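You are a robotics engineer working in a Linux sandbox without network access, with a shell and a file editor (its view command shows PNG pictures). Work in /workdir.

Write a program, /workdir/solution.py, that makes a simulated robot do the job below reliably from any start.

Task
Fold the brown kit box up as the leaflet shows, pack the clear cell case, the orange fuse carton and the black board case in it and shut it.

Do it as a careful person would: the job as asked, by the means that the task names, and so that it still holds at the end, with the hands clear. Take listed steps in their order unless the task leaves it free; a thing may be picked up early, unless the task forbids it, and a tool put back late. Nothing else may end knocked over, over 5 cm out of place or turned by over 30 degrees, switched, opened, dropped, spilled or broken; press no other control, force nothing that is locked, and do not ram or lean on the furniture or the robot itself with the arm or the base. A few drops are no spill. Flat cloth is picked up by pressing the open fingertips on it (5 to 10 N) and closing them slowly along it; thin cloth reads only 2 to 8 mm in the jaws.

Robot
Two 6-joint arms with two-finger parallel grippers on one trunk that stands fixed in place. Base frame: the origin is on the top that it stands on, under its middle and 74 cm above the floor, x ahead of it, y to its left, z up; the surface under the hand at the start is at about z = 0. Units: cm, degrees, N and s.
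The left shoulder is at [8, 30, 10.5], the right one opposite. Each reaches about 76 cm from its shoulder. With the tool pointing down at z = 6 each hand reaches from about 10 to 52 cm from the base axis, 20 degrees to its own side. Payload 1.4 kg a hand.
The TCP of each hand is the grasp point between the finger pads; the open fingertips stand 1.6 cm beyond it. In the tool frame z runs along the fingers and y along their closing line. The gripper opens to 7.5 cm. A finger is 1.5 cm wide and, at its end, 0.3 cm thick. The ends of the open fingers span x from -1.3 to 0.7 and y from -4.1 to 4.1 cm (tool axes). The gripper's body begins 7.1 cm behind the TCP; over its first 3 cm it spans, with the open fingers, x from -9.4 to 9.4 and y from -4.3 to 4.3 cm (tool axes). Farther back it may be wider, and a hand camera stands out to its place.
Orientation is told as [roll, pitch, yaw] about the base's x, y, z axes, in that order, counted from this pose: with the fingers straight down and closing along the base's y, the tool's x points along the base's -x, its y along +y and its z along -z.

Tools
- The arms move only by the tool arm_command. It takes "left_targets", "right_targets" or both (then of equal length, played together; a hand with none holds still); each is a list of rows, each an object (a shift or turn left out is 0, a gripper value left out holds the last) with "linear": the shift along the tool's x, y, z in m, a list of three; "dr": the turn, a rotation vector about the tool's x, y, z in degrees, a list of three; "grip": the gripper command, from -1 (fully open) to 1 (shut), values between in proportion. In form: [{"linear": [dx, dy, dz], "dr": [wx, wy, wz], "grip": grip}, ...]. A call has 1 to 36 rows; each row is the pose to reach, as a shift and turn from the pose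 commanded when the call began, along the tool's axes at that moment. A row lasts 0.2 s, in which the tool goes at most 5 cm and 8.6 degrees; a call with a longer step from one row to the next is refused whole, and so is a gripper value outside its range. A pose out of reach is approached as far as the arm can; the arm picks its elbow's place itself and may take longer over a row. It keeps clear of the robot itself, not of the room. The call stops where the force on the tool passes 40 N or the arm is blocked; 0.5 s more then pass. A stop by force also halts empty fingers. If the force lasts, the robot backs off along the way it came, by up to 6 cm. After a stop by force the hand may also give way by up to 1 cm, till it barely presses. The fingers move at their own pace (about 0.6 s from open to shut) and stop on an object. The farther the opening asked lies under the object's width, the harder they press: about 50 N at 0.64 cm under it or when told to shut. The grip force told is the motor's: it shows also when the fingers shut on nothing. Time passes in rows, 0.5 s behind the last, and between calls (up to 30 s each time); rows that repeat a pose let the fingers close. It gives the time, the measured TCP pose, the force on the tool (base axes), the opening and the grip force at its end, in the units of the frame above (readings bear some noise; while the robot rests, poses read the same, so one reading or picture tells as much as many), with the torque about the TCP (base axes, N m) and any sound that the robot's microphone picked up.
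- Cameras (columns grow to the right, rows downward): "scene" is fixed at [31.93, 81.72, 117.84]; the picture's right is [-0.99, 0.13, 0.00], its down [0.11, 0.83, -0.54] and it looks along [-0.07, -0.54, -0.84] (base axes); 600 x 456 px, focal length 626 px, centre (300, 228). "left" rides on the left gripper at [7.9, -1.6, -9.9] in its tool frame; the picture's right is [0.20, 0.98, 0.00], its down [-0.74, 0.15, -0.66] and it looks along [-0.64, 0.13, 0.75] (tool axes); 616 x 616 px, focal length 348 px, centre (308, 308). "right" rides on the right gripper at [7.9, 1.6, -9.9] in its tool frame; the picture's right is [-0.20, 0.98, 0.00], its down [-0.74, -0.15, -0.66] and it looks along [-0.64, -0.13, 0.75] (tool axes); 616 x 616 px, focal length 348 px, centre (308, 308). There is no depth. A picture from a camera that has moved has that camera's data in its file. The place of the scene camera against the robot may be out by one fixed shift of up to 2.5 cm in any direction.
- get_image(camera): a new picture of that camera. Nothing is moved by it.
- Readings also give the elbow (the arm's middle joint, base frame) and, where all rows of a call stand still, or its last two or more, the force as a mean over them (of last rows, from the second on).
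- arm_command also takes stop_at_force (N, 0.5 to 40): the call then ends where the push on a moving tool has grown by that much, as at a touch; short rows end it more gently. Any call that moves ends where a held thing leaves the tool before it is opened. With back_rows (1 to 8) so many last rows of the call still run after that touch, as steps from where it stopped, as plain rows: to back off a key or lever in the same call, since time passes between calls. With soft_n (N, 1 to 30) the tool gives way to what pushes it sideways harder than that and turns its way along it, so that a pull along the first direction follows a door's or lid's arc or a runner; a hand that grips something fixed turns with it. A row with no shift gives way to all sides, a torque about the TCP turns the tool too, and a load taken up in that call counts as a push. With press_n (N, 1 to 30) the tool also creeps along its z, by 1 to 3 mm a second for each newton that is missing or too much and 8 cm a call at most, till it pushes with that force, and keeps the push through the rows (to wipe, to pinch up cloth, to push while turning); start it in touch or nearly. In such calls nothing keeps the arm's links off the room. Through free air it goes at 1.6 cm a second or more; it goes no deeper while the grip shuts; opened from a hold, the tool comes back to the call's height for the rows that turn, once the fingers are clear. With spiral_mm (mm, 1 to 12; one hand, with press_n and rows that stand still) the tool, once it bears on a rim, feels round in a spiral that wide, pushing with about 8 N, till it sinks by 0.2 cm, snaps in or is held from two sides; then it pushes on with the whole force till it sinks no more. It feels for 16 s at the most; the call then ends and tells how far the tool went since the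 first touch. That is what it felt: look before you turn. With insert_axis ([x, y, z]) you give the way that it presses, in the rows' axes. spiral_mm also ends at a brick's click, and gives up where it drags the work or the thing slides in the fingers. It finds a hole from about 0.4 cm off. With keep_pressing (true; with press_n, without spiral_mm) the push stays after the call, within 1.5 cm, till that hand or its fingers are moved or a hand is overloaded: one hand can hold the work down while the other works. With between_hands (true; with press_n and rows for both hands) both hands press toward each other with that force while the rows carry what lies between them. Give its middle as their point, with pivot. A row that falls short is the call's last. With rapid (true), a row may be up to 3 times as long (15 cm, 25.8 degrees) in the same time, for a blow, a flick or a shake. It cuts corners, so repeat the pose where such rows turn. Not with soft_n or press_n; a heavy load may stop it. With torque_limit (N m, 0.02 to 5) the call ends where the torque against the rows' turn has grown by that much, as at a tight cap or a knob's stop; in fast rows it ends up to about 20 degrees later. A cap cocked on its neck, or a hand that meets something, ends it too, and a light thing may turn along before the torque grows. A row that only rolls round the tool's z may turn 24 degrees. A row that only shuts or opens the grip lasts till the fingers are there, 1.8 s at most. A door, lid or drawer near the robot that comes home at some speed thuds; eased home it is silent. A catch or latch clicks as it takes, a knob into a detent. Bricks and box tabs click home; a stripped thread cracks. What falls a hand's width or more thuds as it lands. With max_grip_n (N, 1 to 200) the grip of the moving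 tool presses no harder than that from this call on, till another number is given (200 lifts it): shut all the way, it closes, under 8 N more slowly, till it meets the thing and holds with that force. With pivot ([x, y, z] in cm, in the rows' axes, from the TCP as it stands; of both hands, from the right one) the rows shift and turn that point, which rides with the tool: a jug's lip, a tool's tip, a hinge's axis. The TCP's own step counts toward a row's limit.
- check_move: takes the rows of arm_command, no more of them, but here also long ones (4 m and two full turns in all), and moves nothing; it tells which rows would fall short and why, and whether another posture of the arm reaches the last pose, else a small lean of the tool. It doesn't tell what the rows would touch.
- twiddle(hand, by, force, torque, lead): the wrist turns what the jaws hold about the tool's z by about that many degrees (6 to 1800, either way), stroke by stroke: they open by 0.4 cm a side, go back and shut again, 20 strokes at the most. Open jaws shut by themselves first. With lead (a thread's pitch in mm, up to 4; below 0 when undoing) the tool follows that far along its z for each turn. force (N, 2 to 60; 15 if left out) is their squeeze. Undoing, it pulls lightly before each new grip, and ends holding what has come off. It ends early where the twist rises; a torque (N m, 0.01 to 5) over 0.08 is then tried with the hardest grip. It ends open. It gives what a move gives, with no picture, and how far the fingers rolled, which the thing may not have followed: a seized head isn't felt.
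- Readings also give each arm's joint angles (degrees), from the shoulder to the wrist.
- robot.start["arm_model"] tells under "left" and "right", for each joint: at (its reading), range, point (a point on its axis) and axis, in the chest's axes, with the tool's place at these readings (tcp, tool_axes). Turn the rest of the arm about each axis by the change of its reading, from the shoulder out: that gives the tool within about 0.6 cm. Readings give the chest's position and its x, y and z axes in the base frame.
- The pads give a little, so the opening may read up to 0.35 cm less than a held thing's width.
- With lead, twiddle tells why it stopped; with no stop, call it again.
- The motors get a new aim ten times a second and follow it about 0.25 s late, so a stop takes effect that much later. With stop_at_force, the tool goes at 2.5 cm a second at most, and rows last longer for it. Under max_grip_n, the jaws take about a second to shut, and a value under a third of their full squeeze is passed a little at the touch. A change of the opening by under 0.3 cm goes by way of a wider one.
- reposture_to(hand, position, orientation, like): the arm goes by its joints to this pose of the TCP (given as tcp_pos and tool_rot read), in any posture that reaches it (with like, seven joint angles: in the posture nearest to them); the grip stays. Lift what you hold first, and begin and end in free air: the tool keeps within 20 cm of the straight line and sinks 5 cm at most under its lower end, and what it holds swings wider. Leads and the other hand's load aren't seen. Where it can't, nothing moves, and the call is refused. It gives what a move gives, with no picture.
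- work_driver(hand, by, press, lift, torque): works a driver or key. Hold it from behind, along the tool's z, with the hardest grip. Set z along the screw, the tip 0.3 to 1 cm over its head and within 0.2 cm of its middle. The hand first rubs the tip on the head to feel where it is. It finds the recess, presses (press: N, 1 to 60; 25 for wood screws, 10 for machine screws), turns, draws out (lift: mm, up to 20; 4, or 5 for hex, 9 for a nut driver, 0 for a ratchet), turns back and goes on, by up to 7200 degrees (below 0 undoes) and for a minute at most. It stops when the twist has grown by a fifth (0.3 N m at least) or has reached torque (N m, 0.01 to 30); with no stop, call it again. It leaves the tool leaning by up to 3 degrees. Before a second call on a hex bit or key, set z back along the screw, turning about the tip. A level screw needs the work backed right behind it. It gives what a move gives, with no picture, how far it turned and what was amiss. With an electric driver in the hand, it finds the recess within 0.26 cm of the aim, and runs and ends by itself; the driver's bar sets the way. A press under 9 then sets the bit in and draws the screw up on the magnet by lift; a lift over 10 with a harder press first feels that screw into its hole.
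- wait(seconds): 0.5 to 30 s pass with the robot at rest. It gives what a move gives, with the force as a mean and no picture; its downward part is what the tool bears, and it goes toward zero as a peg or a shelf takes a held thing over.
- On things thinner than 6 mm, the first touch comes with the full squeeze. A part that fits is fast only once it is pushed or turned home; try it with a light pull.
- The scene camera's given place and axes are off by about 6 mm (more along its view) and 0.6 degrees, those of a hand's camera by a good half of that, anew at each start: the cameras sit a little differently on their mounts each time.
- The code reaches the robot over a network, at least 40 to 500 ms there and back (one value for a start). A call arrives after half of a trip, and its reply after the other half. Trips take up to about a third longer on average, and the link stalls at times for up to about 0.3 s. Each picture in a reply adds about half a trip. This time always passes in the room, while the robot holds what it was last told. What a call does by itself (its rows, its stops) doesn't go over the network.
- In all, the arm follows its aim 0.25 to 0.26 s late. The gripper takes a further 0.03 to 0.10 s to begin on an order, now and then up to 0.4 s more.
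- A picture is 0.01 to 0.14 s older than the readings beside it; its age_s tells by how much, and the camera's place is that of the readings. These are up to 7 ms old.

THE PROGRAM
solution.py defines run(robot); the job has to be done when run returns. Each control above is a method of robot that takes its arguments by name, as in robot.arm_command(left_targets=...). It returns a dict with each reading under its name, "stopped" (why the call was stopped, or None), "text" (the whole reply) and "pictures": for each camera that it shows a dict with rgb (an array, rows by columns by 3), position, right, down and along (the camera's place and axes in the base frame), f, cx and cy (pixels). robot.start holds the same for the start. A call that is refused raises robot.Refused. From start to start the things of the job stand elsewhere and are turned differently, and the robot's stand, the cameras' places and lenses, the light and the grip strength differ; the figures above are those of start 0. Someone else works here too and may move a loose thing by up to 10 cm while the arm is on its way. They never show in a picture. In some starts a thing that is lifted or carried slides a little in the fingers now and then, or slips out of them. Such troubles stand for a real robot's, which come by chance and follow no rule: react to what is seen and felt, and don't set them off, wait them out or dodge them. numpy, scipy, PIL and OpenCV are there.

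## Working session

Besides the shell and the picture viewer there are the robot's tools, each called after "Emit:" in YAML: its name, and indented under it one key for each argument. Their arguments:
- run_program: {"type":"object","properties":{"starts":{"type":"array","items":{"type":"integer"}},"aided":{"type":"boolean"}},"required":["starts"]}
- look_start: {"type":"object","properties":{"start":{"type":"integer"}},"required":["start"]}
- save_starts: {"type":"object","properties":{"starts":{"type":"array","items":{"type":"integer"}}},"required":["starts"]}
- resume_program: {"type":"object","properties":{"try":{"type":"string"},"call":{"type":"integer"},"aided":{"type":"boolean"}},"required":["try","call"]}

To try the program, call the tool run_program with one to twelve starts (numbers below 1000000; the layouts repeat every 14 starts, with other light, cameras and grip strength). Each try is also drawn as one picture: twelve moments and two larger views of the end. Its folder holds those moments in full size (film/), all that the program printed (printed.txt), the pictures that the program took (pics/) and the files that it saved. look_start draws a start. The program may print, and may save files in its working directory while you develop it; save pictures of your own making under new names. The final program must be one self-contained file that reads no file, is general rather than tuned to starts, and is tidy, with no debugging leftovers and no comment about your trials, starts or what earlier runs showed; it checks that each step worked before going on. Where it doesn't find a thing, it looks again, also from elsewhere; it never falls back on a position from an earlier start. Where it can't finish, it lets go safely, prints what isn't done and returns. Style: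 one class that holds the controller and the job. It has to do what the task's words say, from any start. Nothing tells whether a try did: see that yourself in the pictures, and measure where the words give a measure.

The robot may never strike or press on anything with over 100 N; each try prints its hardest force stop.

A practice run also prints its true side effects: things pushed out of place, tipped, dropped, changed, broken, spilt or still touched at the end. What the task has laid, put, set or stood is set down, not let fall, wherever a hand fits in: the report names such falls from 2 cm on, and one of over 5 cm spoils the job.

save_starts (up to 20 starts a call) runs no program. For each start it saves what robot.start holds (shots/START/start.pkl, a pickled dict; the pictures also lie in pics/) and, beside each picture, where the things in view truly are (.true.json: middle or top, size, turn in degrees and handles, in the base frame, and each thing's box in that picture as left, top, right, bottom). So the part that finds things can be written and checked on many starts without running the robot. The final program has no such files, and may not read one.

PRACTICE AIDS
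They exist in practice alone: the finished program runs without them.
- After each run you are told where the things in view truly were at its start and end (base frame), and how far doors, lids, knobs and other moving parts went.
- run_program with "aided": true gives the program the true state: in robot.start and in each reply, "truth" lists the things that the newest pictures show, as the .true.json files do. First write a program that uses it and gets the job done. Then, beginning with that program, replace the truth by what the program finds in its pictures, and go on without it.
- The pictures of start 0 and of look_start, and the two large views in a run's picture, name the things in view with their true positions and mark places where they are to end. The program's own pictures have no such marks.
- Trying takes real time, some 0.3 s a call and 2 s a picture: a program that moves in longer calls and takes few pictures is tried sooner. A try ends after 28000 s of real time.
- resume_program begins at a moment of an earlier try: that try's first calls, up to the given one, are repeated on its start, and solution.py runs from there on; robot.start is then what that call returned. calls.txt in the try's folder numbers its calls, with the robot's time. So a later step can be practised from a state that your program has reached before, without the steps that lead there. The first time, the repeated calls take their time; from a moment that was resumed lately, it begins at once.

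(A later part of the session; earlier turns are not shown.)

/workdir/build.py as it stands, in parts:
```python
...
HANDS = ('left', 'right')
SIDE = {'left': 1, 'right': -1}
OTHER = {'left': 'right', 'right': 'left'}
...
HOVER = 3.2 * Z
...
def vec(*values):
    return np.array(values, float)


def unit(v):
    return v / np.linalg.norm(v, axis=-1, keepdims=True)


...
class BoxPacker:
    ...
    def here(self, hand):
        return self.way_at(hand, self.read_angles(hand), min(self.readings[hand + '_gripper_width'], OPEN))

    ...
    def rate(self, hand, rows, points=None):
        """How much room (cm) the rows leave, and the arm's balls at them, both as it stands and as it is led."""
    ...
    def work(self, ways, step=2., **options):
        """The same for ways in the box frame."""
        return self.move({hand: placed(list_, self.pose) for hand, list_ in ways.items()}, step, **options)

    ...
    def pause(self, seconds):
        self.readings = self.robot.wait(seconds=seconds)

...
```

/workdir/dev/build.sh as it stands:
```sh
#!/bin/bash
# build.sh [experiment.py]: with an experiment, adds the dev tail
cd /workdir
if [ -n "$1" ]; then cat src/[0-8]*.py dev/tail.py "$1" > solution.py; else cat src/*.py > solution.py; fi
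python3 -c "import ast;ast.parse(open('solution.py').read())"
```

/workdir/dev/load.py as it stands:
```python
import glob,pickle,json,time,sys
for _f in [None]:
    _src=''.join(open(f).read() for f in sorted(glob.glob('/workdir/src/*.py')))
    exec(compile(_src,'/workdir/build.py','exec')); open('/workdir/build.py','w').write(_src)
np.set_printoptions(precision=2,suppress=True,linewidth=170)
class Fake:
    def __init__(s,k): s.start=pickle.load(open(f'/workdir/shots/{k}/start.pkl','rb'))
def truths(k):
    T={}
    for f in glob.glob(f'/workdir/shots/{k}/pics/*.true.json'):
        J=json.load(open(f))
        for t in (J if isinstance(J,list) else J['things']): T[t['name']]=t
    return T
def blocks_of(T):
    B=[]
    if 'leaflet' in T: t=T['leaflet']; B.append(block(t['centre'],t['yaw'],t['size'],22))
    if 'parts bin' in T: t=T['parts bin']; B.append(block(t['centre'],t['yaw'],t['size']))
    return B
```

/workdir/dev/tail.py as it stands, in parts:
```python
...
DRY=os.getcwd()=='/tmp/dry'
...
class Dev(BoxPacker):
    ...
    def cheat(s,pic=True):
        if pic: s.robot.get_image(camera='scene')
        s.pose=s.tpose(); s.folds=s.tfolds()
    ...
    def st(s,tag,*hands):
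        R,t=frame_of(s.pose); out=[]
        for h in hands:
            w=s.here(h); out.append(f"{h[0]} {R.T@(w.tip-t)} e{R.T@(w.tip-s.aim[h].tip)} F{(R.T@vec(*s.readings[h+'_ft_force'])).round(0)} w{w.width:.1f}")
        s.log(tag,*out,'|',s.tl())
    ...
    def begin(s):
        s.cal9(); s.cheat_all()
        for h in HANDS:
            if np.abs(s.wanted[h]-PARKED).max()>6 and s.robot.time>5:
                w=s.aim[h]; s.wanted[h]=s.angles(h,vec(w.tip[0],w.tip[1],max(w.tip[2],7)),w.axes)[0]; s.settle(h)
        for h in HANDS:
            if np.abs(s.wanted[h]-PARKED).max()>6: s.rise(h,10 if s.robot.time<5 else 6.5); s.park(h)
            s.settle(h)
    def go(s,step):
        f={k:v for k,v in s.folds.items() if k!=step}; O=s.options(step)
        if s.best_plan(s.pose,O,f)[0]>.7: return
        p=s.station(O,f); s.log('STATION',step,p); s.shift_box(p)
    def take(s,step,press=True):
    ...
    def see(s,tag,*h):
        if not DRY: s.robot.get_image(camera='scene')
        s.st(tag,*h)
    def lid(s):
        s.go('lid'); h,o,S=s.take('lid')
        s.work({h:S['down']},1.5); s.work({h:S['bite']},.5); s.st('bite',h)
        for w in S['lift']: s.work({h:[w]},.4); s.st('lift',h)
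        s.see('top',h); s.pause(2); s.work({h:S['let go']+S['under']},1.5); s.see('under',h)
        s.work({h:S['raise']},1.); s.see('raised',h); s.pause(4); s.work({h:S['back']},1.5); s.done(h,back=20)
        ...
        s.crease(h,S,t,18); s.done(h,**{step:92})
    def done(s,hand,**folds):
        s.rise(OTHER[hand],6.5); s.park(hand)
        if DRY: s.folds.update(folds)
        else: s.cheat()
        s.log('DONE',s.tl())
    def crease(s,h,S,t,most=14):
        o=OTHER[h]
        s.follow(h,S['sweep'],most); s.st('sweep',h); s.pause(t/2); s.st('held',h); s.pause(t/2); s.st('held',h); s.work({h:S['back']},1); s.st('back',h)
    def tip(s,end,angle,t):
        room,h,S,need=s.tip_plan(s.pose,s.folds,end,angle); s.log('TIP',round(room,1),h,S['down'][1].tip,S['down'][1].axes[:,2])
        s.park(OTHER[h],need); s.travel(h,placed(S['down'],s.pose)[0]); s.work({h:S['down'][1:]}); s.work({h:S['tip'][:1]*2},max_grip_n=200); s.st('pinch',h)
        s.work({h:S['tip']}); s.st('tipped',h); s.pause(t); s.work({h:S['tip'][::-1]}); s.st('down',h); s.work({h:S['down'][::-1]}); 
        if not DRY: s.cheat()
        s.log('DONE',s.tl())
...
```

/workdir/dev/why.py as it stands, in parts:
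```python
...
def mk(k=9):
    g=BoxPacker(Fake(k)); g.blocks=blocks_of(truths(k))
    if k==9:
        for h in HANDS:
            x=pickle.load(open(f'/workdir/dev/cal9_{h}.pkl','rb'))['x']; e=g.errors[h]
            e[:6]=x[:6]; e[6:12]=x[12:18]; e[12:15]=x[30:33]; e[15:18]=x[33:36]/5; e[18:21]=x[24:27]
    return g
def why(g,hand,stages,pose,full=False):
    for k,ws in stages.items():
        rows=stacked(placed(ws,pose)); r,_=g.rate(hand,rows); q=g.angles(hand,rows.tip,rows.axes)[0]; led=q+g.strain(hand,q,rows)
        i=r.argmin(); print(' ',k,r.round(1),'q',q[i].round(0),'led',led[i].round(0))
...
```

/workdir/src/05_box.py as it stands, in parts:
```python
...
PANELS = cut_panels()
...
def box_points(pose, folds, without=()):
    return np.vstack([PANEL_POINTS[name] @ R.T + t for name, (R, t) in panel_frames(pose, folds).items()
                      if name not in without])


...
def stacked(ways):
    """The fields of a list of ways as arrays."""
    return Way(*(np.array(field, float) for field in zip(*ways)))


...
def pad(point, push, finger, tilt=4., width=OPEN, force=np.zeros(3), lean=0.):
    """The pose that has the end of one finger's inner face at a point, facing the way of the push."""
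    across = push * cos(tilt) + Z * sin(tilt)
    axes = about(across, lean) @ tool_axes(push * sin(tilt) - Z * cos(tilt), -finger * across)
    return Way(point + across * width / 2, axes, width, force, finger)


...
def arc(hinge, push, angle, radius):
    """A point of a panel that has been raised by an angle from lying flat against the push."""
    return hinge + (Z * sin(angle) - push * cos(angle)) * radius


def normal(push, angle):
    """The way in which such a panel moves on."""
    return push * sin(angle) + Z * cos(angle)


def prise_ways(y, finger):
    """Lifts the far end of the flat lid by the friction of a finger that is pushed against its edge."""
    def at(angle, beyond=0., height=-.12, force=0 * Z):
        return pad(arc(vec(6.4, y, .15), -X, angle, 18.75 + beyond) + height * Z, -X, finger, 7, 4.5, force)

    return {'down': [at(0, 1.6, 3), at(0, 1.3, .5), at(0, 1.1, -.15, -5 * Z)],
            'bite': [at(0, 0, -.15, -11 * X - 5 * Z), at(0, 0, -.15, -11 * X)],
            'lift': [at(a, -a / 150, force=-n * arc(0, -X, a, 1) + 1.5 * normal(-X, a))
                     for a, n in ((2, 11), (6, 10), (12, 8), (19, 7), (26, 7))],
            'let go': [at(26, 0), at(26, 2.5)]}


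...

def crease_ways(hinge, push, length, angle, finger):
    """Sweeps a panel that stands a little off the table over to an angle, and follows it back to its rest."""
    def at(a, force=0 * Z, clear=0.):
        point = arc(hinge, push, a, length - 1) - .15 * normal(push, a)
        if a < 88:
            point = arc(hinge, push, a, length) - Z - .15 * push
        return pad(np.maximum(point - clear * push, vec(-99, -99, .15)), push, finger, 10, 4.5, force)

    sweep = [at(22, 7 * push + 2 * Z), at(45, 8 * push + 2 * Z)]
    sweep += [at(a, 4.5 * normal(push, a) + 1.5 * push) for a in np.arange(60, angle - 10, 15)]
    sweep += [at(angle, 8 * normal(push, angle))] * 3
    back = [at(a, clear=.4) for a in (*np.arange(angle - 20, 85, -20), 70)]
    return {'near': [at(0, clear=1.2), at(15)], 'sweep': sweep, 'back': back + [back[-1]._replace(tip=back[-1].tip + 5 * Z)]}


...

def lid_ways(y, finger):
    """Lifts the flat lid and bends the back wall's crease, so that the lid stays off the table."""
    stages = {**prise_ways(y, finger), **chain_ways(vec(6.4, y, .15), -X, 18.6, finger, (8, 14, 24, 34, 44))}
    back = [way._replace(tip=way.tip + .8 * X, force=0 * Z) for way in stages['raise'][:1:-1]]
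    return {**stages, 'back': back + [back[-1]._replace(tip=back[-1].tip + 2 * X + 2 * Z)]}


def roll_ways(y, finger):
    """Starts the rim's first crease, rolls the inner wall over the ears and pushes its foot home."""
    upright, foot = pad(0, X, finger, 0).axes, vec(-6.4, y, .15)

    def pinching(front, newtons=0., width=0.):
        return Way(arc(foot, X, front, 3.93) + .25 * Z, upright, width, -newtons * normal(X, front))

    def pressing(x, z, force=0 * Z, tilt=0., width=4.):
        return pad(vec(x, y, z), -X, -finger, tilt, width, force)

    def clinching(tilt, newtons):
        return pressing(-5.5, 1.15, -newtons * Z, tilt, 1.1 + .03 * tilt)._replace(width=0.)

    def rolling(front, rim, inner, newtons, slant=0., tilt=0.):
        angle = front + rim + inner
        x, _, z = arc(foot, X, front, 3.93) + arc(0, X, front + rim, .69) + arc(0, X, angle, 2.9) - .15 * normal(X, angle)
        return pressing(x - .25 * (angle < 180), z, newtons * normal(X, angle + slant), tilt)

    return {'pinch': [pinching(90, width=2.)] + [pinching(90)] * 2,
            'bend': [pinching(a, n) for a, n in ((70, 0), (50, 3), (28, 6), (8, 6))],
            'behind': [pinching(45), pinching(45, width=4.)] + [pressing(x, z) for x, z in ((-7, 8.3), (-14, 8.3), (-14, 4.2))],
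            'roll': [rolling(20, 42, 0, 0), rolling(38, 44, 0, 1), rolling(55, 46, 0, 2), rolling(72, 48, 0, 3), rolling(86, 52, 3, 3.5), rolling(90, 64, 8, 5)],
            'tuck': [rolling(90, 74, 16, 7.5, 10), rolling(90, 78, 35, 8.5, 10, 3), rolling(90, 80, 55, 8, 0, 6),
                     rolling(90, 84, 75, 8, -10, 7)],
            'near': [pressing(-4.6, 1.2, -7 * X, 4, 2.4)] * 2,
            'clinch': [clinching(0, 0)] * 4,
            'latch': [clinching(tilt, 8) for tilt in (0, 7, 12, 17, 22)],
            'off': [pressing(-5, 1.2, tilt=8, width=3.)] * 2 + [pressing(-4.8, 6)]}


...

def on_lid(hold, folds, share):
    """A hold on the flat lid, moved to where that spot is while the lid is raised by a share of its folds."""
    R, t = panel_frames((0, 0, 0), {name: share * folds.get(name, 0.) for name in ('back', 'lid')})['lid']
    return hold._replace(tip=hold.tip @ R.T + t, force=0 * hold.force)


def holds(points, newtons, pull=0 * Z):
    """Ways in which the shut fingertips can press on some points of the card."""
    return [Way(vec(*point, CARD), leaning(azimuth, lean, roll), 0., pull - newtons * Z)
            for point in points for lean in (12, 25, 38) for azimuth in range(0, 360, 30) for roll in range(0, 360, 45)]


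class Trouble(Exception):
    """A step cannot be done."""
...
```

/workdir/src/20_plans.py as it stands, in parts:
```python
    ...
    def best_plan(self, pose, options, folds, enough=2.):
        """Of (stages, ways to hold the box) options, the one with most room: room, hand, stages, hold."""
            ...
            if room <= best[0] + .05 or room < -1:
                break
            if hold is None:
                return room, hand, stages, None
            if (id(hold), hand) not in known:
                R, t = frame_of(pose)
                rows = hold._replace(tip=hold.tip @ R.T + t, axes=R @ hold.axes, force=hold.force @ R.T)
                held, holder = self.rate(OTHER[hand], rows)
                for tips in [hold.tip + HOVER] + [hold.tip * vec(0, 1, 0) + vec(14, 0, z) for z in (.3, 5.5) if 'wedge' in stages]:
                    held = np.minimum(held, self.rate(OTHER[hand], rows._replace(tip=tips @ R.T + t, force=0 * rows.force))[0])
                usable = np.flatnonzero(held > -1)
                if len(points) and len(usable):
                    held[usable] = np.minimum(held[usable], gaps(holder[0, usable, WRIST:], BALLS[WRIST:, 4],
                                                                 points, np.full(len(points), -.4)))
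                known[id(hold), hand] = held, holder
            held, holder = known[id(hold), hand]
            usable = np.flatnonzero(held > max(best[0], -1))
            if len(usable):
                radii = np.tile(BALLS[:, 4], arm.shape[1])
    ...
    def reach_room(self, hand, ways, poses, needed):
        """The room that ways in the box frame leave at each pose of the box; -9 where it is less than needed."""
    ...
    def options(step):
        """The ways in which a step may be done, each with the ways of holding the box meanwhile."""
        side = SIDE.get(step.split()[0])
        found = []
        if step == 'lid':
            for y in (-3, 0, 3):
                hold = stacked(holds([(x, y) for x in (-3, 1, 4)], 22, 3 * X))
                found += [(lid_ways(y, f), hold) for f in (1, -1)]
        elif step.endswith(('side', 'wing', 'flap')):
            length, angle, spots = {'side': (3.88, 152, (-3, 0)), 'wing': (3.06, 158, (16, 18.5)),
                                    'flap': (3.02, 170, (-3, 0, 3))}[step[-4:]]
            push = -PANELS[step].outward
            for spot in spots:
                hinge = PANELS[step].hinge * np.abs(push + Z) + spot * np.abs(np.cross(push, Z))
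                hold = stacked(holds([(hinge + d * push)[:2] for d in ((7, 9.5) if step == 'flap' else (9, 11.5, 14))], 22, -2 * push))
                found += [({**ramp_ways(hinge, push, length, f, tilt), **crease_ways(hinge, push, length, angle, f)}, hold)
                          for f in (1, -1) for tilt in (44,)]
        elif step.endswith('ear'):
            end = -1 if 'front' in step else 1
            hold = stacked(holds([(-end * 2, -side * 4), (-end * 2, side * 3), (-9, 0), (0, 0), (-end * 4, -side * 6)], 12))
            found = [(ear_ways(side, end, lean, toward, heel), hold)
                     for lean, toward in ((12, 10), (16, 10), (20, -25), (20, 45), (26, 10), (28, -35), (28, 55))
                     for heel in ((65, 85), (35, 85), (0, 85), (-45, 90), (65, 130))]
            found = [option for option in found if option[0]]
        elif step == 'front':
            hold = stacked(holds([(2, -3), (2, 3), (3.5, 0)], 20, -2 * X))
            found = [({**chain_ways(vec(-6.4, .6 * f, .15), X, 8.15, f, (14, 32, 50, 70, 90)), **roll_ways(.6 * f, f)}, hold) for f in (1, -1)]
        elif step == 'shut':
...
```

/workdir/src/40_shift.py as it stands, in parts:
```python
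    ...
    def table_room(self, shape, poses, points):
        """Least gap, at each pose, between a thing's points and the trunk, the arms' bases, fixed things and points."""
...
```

```bash
cd /workdir; cat > /tmp/s2.py <<'E'
exec(open('/workdir/dev/why.py').read())
k=int(sys.argv[1]); g=mk(k)
for step,f in (('lid',{}),('left side',{'back':20}),('right side',{'back':20})):
    O=g.options(step); out=[]; shape=box_points((0,0,0),f)[::2]
    for yaw in range(-180,180,20):
        poses=np.array([(x,y,yaw) for x in np.arange(8.,44,2) for y in np.arange(-24.,30,3)])
        poses=poses[g.table_room(shape,poses,[])>1]
        rooms=np.array([np.max([g.reach_room(h,sum(S.values(),[]),poses,.3) for h in HANDS],0) for S,_ in O]); hopes=np.minimum(rooms.max(0),2)-np.linalg.norm(poses[:,:2]-vec(22,8),axis=1)/100
        best=(-9,None)
        for _ in range(8):
            i=hopes.argmax()
            if hopes[i]<best[0]: break
            r=g.best_plan(poses[i],[O[j] for j in np.flatnonzero(rooms[:,i]>0)] or O,f)[0]; best=max(best,(r,poses[i]),key=lambda b:b[0])
            ap=np.abs(poses-poses[i]).max(1)/5; hopes-=np.where(ap==0,9,np.clip(1.8-r,.1,1)*np.maximum(1.5-ap,0))
        out.append(f'{yaw}:{best[0]:.1f}'+('' if best[1] is None else f'({best[1][0]:.0f},{best[1][1]:.0f})'))
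    print(k,step,' '.join(out))
E
export OMP_NUM_THREADS=1; python3 /tmp/s2.py 3 & python3 /tmp/s2.py 9 > /tmp/o9; wait; cat /tmp/o9
```

```text
3 lid -180:-0.3(14,18) -160:0.9(32,21) -140:2.0(38,27) -120:2.0(26,9) -100:2.0(22,12) -80:2.0(22,21) -60:2.0(12,24) -40:1.3(8,21) -20:-9.0 0:-9.0 20:-9.0 40:-9.0 60:2.0(12,-18) 80:2.0(22,9) 100:1.7(26,12) 120:0.2(32,27) 140:-9.0 160:0.3(16,15)
3 left side -180:-1.2(10,27) -160:-5.1(10,24) -140:-9.0 -120:-9.0 -100:-9.0 -80:-9.0 -60:-9.0 -40:0.9(18,12) -20:1.3(22,18) 0:0.9(26,21) 20:-9.0 40:0.1(28,12) 60:-9.0 80:-9.0 100:-0.6(28,15) 120:-9.0 140:-9.0 160:-9.0
3 right side -180:-4.8(10,-21) -160:-9.0 -140:0.6(32,18) -120:0.0(32,18) -100:-9.0 -80:-9.0 -60:-0.4(24,18) -40:1.5(24,21) -20:1.6(22,18) 0:1.6(22,21) 20:1.3(20,12) 40:0.4(18,15) 60:-9.0 80:-9.0 100:-9.0 120:-9.0 140:-9.0 160:-5.1(10,-24)
9 lid -180:-0.2(14,18) -160:-0.1(28,21) -140:0.6(30,12) -120:2.0(26,9) -100:2.0(22,9) -80:2.0(22,9) -60:2.0(22,9) -40:0.4(10,18) -20:-9.0 0:-9.0 20:-9.0 40:1.4(10,-21) 60:2.0(22,-3) 80:2.0(22,-9) 100:2.0(26,15) 120:2.0(26,-6) 140:-0.1(28,-24) 160:0.5(16,15)
9 left side -180:-1.0(10,27) -160:-6.8(10,24) -140:-9.0 -120:-9.0 -100:-9.0 -80:-9.0 -60:-9.0 -40:1.1(22,6) -20:1.4(20,-9) 0:1.6(18,-15) 20:1.4(22,-18) 40:1.6(22,0) 60:0.0(26,3) 80:0.2(28,-6) 100:-0.2(28,3) 120:1.0(26,0) 140:-9.0 160:-9.0
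9 right side -180:-5.4(10,-21) -160:-9.0 -140:1.4(30,12) -120:0.9(28,6) -100:0.7(28,-9) -80:0.0(28,3) -60:0.5(26,-3) -40:0.8(26,21) -20:0.9(20,12) 0:0.8(18,18) 20:1.0(20,-15) 40:0.3(16,15) 60:-9.0 80:-9.0 100:-9.0 120:-9.0 140:-9.0 160:-5.1(10,-24)
```

```bash
cd /workdir; cat > /tmp/s3.py <<'E'
exec(open('/workdir/dev/why.py').read())
def old(hinge, push, length, squeeze, finger, angle=25):
    def at(angle, radius, height, force=0 * Z):
        return pad(arc(hinge, push, angle, radius) + Z * height, push, finger, 7, 4.5, force)
    lift = [at(a, length, -.12, -squeeze * arc(0, push, a, 1) + (1.2 + min(4.5, .3 * a)) * normal(push, a)) for a in np.linspace(5, angle, 5)]
    return {'down': [at(0, length + 1.4, 3), at(0, length + 1.1, .5), at(0, length + .9, -.15, -6 * Z)],
            'bite': [at(0, length, -.15, squeeze * push - 6 * Z)],
            'lift': [at(0, length, -.15, squeeze * push)] + lift}
k=int(sys.argv[1]); g=mk(k)
for step,f in (('left side',{}),('right side',{})):
    side=SIDE[step.split()[0]]; O=[]
    for x in (-3,0,3):
        hinge,push=vec(x,9.15*side,.15),-side*Y
        hold=stacked(holds([(x,-y*side) for y in (1,4,7.5)],27,-4*push))
        O+=[({**old(hinge,push,3.88,15,fi),**crease_ways(hinge,push,3.88,152,fi)},hold) for fi in (1,-1)]
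    out=[]; shape=box_points((0,0,0),f)[::2]
    for yaw in range(-180,180,15):
        poses=np.array([(x,y,yaw) for x in np.arange(8.,44,2) for y in np.arange(-24.,30,3)])
        poses=poses[g.table_room(shape,poses,[])>1]
        rooms=np.array([np.max([g.reach_room(h,sum(S.values(),[]),poses,.3) for h in HANDS],0) for S,_ in O]); hopes=np.minimum(rooms.max(0),2)-np.linalg.norm(poses[:,:2]-vec(22,8),axis=1)/100
        best=(-9,None)
        for _ in range(8):
            i=hopes.argmax()
            if hopes[i]<best[0]: break
            r=g.best_plan(poses[i],[O[j] for j in np.flatnonzero(rooms[:,i]>0)] or O,f)[0]; best=max(best,(r,poses[i]),key=lambda b:b[0])
            ap=np.abs(poses-poses[i]).max(1)/5; hopes-=np.where(ap==0,9,np.clip(1.8-r,.1,1)*np.maximum(1.5-ap,0))
        out.append(f'{yaw}:{best[0]:.1f}'+('' if best[0]<0 else f'({best[1][0]:.0f},{best[1][1]:.0f})'))
    print(k,step,' '.join(out))
E
export OMP_NUM_THREADS=1; python3 /tmp/s3.py 3 & python3 /tmp/s3.py 9 > /tmp/o9; wait; cat /tmp/o9
```

```text
3 left side -180:2.0(26,15) -165:2.0(26,18) -150:1.5(28,15) -135:0.3(16,-24) -120:-2.5 -105:-1.1 -90:1.2(20,12) -75:1.9(20,15) -60:1.1(16,15) -45:2.0(22,24) -30:2.0(20,21) -15:2.0(22,24) 0:2.0(24,24) 15:2.0(26,21) 30:2.0(22,12) 45:1.9(22,6) 60:2.0(22,6) 75:1.1(24,9) 90:0.9(26,15) 105:1.9(24,9) 120:1.9(30,18) 135:2.0(22,18) 150:1.7(22,18) 165:1.8(26,12)
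3 right side -180:2.0(26,15) -165:2.0(26,18) -150:2.0(28,15) -135:2.0(28,15) -120:2.0(26,9) -105:0.6(24,12) -90:0.3(22,15) -75:0.5(20,15) -60:0.3(18,18) -45:1.0(18,18) -30:1.0(18,18) -15:0.8(22,27) 0:2.0(18,15) 15:2.0(20,12) 30:2.0(20,9) 45:2.0(22,9) 60:0.8(22,6) 75:0.5(18,15) 90:1.2(20,9) 105:2.0(22,9) 120:2.0(22,9) 135:2.0(22,9) 150:2.0(22,9) 165:2.0(26,12)
9 left side -180:2.0(26,15) -165:2.0(30,15) -150:2.0(22,-9) -135:2.0(26,0) -120:1.9(22,0) -105:1.6(18,-15) -90:1.5(20,9) -75:2.0(22,9) -60:2.0(22,9) -45:1.9(20,9) -30:2.0(18,-12) -15:2.0(18,-15) 0:2.0(18,-15) 15:1.6(22,12) 30:2.0(22,9) 45:2.0(26,6) 60:2.0(26,6) 75:1.8(26,9) 90:1.2(28,0) 105:1.6(28,0) 120:1.9(22,0) 135:2.0(26,0) 150:1.9(22,18) 165:2.0(26,12)
9 right side -180:2.0(26,-15) -165:2.0(30,15) -150:2.0(28,15) -135:2.0(30,12) -120:2.0(26,9) -105:1.9(28,6) -90:1.2(28,0) -75:1.7(26,9) -60:1.9(22,0) -45:1.8(22,21) -30:1.8(22,24) -15:1.2(18,15) 0:2.0(20,15) 15:2.0(22,12) 30:2.0(22,9) 45:2.0(22,9) 60:1.9(22,0) 75:1.6(18,-15) 90:1.5(20,9) 105:2.0(22,9) 120:2.0(22,9) 135:2.0(22,9) 150:2.0(22,9) 165:1.9(28,9)
```

```bash
cd /workdir; cp src/05_box.py dev/ramp_old.py; cp dev/tail.py dev/tail_ramp.py; python3 - <<'E'
p='/workdir/src/05_box.py'; s=open(p).read()
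a=s.index("def prise_ways"); b=s.index("def crease_ways")
s=s[:a]+'''def prise_ways(hinge, push, length, squeeze, finger):
    """Raises a flat panel a little, by the friction of a finger that is pushed hard against its edge."""
    def at(angle, beyond=0., height=-.15, force=0 * Z):
        return pad(arc(hinge, push, angle, length + beyond) + height * Z, push, finger, 7, 4.5, force)

    return {'down': [at(0, 1.4, 3), at(0, 1.2, .5), at(0, 1, force=-8 * Z)],
            'bite': [at(0, force=.4 * squeeze * push - 11 * Z), at(0, force=squeeze * push - 9 * Z), at(0, force=squeeze * push - 2 * Z)],
            'lift': [at(a, force=squeeze * (min(.3, a / 50) * normal(push, a) - arc(0, push, a - 6, 1))) for a in range(9, 40, 3)],
            'let go': [at(24, force=5 * push), at(24), at(20, 1.4)]}


'''+s[b:]
s=s.replace("sweep = [at(22, 7 * push + 2 * Z), at(45, 8 * push + 2 * Z)]","sweep = [at(45, 9 * push + Z)]").replace("return {'near': [at(0, clear=1.2), at(15)], 'sweep'","return {'sweep'")
a=s.index("def lid_ways"); b=s.index("def roll_ways"); s=s[:a]+s[b:]
a=s.index("def on_lid"); b=s.index("def holds"); s=s[:a]+s[b:]
open(p,'w').write(s)
p='/workdir/src/20_plans.py'; s=open(p).read()
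a=s.index("        if step == 'lid':"); b=s.index("        elif step.endswith('ear'):")
s=s[:a]+'''        if step.endswith(('side', 'wing', 'flap')):
            length, squeeze, angle, spots, spans = {'side': (3.88, 16, 152, (-3, 0, 3), (10.5, 13.5, 16.5)),
                                                    'wing': (3.06, 18, 158, (15.8, 18.8), (10.5, 13, 15.5)),
                                                    'flap': (3.02, 21, 170, (-3, 0, 3), (8.5, 10.5))}[step[-4:]]
            push = -PANELS[step].outward
            for spot in spots:
                hinge = PANELS[step].hinge * np.abs(push + Z) + spot * np.abs(np.cross(push, Z))
                hold = stacked(holds([(hinge + span * push)[:2] for span in spans], 27, -.3 * squeeze * push))
                found += [({**prise_ways(hinge, push, length, squeeze, f), **crease_ways(hinge, push, length, angle, f)}, hold)
                          for f in (1, -1)]
'''+s[b:]
s=s.replace('''                for tips in [hold.tip + HOVER] + [hold.tip * vec(0, 1, 0) + vec(14, 0, z) for z in (.3, 5.5) if 'wedge' in stages]:
                    held = np.minimum(held, self.rate(OTHER[hand], rows._replace(tip=tips @ R.T + t, force=0 * rows.force))[0])
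''','''                held = np.minimum(held, self.rate(OTHER[hand], rows._replace(tip=rows.tip + HOVER, force=0 * rows.force))[0])
''')
s=s.replace("(-9, 0), (0, 0), (-end * 4, -side * 6)], 12))","(-9, 0), (13, 4), (13, -4), (19, 0)], 12))")
open(p,'w').write(s)
p='/workdir/dev/tail.py'; s=open(p).read()
a=s.index("    def lid(s):"); b=s.index("    def done(s,hand")
s=s[:a]+'''    def slipped(s,h):
        f=s.aim[h].force*vec(1,1,0); return not DRY and (s.here(h).tip-s.aim[h].tip)@unit(f)>2.2
    def lift(s,h,S,gain):
        s.work({h:S['down']},1.5); s.work({h:S['bite']},.5); s.st('bite',h); base=s.here(h).tip[2]; more=0; last=-9
        H=np.array([w.tip[2] for w in S['lift']])
        for k in range(8):
            if s.slipped(h): return False
            up=s.here(h).tip[2]-base if not DRY else k*.4
            if up>gain*H[-1]: return True
            more+=1.2*(up<last+.2); last=up
            w=S['lift'][min(np.searchsorted(H,up+.45),len(H)-1)]
            s.work({h:[w._replace(force=w.force+more*Z)]},.25); s.st(f'lift {more:.1f}',h)
        return False
    def prise(s,h,S):
        bent=False
        for k in range(5):
            ok=s.lift(h,S,.55 if bent else .65)
            if ok and bent: return
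            if ok: bent=True; s.see('top',h); s.pause(2.5)
            s.work({h:S['let go'][(0 if ok else 1):]},1.5); s.see('let go',h)
        raise Trouble('prise')
'''+s[b:]
open(p,'w').write(s)
E
cat > exp/e12.py <<'E'
@guarded
def run(robot):
    g=Dev(robot); g.begin()
    if DRY: g.pose=vec(21.3,4,89); g.folds={'left side':90,'right side':90,'front':90,'rim':85,'inner':95,**{f'{a} {b} ear':90 for a in HANDS for b in ('front','back')}}; g.items={}
    for step in ('left wing','right wing','flap'):
        g.go(step); g.see('at'); g.cheat(False) if not DRY else 0
        h,o,S=g.take(step); g.prise(h,S); g.crease(h,S,8,18); g.done(h,**{step:92})
E
sed -i 's/s.rise(OTHER\[hand\],6.5); s.park(hand)/s.rise(OTHER[hand],6.5); s.park(hand); s.park(OTHER[hand])/' dev/tail.py
dev/build.sh exp/e12.py; export OMP_NUM_THREADS=1; python3 dev/dry.py 9; grep -E "PLAN|STATION|TROUBLE" /tmp/dry/log.txt | cut -c1-150
```

```text
#7 t8 STATION left wing [18.  6. 30.]
#13 t20 PLAN left wing 2.0 left [15.8 10.9  3.4] 1 hold [15.8 -6.8  0.3] [ 0.2  0.1 -1. ]
#47 t86 STATION right wing [14.  9. 15.]
#51 t95 PLAN right wing 1.4 right [ 15.8 -10.9   3.4] -1 hold [15.8  1.8  0.3] [-0.  -0.6 -0.8]
#84 t160 STATION flap [ 14.   9. -75.]
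#96 t184 PLAN flap 1.9 right [24.3  3.   3.4] -1 hold [11.6  3.   0.3] [ 0.4 -0.  -0.9]
```

Emit:
resume_program:
  try: "056_start9"
  call: 289
  aided: true

```text
start 9: the program ran to its end; ended at 900 s after 47 calls; force stops 0; side effects: kit box lid is still touched; picture: runs/062_start9/film.png
truly, at the start (base frame, cm): brown kit box middle [20.9, -14.1, 0.2], turned 139.0 degrees; clear cell case middle [0.9, -11.5, 1.2], turned 148.0 degrees; brown kit box inside top [20.8, -14.3, 0.3], turned 139.0 degrees; orange fuse carton middle [20.2, 21.5, 1.4], turned -114.0 degrees; black board case middle [10.8, -47.2, 1.1], turned 38.0 degrees; parts bin middle [53.5, 35.0, 6.3], turned -90.0 degrees; brown kit box left side middle [29.2, -21.5, 0.2], turned to 0.0 degrees (shut 90.0, open 0.0); brown kit box left front ear middle [34.8, -15.1, 0.2], turned to 0.0 degrees (shut 90.0, open 0.0); brown kit box left back ear middle [23.7, -27.7, 0.2], turned to 0.0 degrees (shut 90.0, open 0.0); leaflet middle [54.7, -15.6, 13.3], turned -85.0 degrees; brown kit box left lid wing middle [17.6, -33.2, 0.2], turned to 0.0 degrees (shut 90.0, open 0.0); brown kit box front wall middle [26.4, -7.8, 0.2], turned to -0.0 degrees (shut 90.0, open 0.0); brown kit box back wall middle [15.3, -20.4, 0.2], turned to -0.0 degrees (shut 90.0, open 0.0); brown kit box wall top middle [27.9, -6.1, 0.2], turned to -0.0 degrees (shut 90.0, open 0.0); brown kit box inner wall middle [29.4, -4.4, 0.2], turned to 0.0 degrees (shut 90.0, open 0.0); brown kit box lid middle [10.2, -26.3, 0.2], turned to -0.0 degrees (shut 90.0, open 0.0)
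truly, at the end (base frame, cm): brown kit box middle [22.6, -2.7, 0.2], turned -15.0 degrees; clear cell case middle [21.6, -48.1, 1.2], turned 30.0 degrees; brown kit box inside top [22.6, -2.6, 0.3], turned -15.0 degrees; orange fuse carton middle [31.6, -42.1, 1.4], turned -180.0 degrees; black board case middle [10.8, -47.2, 1.1], turned 38.0 degrees; brown kit box left lid wing middle [17.8, 15.6, 1.4], turned to 62.3 degrees (shut 90.0, open 0.0); brown kit box right lid wing middle [36.6, 10.6, 0.2], turned to 1.7 degrees (shut 90.0, open 0.0); brown kit box lid middle [26.7, 12.9, 0.1], turned to 0.2 degrees (shut 90.0, open 0.0); brown kit box right back ear middle [30.8, 1.4, 2.1], turned to 89.4 degrees (shut 90.0, open 0.0); brown kit box back wall middle [24.7, 5.4, 0.2], turned to -0.2 degrees (shut 90.0, open 0.0); brown kit box left back ear middle [17.4, 4.8, 2.1], turned to 92.8 degrees (shut 90.0, open 0.0); brown kit box lid flap middle [28.6, 20.1, 0.2], turned to 0.2 degrees (shut 90.0, open 0.0); brown kit box right side middle [31.4, -5.1, 2.1], turned to 89.4 degrees (shut 90.0, open 0.0); brown kit box left side middle [13.7, -0.4, 2.1], turned to 90.3 degrees (shut 90.0, open 0.0); brown kit box inner wall middle [21.1, -8.3, 2.2], turned to 96.1 degrees (shut 90.0, open 0.0); brown kit box wall top middle [21.0, -8.6, 4.1], turned to 82.8 degrees (shut 90.0, open 0.0)
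truly, parts that move: brown kit box left side turns from 90 (shut) to 0 (open) degrees: 0 at the start, 0 to 90.4 on the way, 90.3 at the end; brown kit box left front ear turns from 90 (shut) to 0 (open) degrees: 0 at the start, 0 to 0 on the way, 0 at the end; brown kit box left back ear turns from 90 (shut) to 0 (open) degrees: 0 at the start, 0 to 92.9 on the way, 92.8 at the end; brown kit box left lid wing turns from 90 (shut) to 0 (open) degrees: 0 at the start, 0 to 77.9 on the way, 62.3 at the end; brown kit box front wall turns from 90 (shut) to 0 (open) degrees: -0 at the start, -0 to 89.3 on the way, 89.3 at the end; brown kit box back wall turns from 90 (shut) to 0 (open) degrees: -0 at the start, -0.2 to 0.6 on the way, -0.2 at the end; brown kit box wall top turns from 90 (shut) to 0 (open) degrees: -0 at the start, -0 to 82.8 on the way, 82.8 at the end; brown kit box inner wall turns from 90 (shut) to 0 (open) degrees: 0 at the start, 0 to 96.1 on the way, 96.1 at the end
TROUBLE prise
```

```bash
cd /workdir; d=$(ls -d runs/* | tail -1); cut -c1-150 $d/log.txt | grep -v found | sed -E '/bite|lift|held/s/ box\[.*//'
```

```text
#9 t816 STATION left wing [22. -3. 75.]
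#9 t816 slide left [ 0.  -9.3  1.7] [ 0.  0. -1.] 6
#15 t834 at | front=89 inner=96 rim=83 LBE=93 RBE=89 LS=90 RS=90 box[22.4 -2.7 75. ]
#15 t834 PLAN left wing 1.9 left [15.8 10.9  3.4] -1 hold [15.8 -6.8  0.3] [ 0.4  0.2 -0.9]
#18 t846 hold r [15.4 -6.6 -0.3] e[-0.4  0.2 -0.6] F[ 1. -6. 29.] w0.0 |  box[22.4 -2.7 75. ]
#21 t857 bite l [16.1  9.1  0.2] e[ 0.3 -0.4 -0. ] F[-1. 13.  5.] w4.7 | 
#22 t858 lift 0.0 l [16.1  9.   0.8] e[ 0.3 -0.5  0. ] F[ 4. 17. -7.] w4.7 | LW=9
#23 t859 lift 0.0 l [16.1  8.9  1.1] e[ 0.3 -0.5  0. ] F[-0. 17. -5.] w4.7 | LW=15
#24 t860 lift 0.0 l [16.1  8.8  1.3] e[ 0.3 -0.5 -0.1] F[ 0. 18. -5.] w4.7 | LW=19
#25 t861 lift 1.2 l [16.1  8.7  1.8] e[ 0.3 -0.6  0.3] F[-0. 17. -2.] w4.7 | LW=28
#26 t861 top l [16.1  8.7  1.8] e[ 0.3 -0.6  0.3] F[-0. 17. -2.] w4.7 |  box[22.5 -2.7 75. ]
#29 t867 let go l [15.8 10.5  1.8] e[ 0.  -0.2 -0. ] F[-4. -4.  1.] w4.5 | LW=11 box[22.5 -2.7 75. ]
#31 t872 bite l [16.   8.9  0.3] e[ 0.2 -0.6  0. ] F[ 3. 17.  1.] w4.7 | 
#32 t873 lift 0.0 l [16.   8.6  1.2] e[ 0.2 -0.9  0.5] F[ 1. 17. -1.] w4.7 | LW=28
#33 t875 lift 0.0 l [12.9  0.5  5.5] e[-2.9 -8.8  4. ] F[-4. -2. -1.] w4.5 | LW=66
#35 t877 let go l [15.8 10.4  2. ] e[ 0.  -0.3  0.2] F[-1. -2.  0.] w4.5 | LW=47 box[22.5 -2.7 75. ]
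#37 t882 bite l [15.2  6.2  0.7] e[-0.6 -3.3  0.4] F[ 2. 12. -4.] w4.6 | LW=78
#39 t884 let go l [15.7 10.4  1.9] e[-0.1 -0.3  0.1] F[-3. -4.  2.] w4.5 | LW=62 box[22.5 -2.7 75. ]
#41 t890 bite l [15.4  6.3  0.7] e[-0.4 -3.3  0.4] F[ 3. 13. -4.] w4.6 | LW=78
#43 t892 let go l [15.7 10.5  1.9] e[-0.1 -0.2  0.1] F[ 0. -2. -1.] w4.5 | LW=62 box[22.6 -2.7 75. ]
#45 t897 bite l [15.1  6.3  0.7] e[-0.7 -3.3  0.4] F[ 2. 13. -3.] w4.6 | LW=78
#47 t899 let go l [15.7 10.6  1.9] e[-0.1 -0.1  0.1] F[-1. -3.  4.] w4.5 | LW=62 box[22.6 -2.7 75. ]
TROUBLE prise
```

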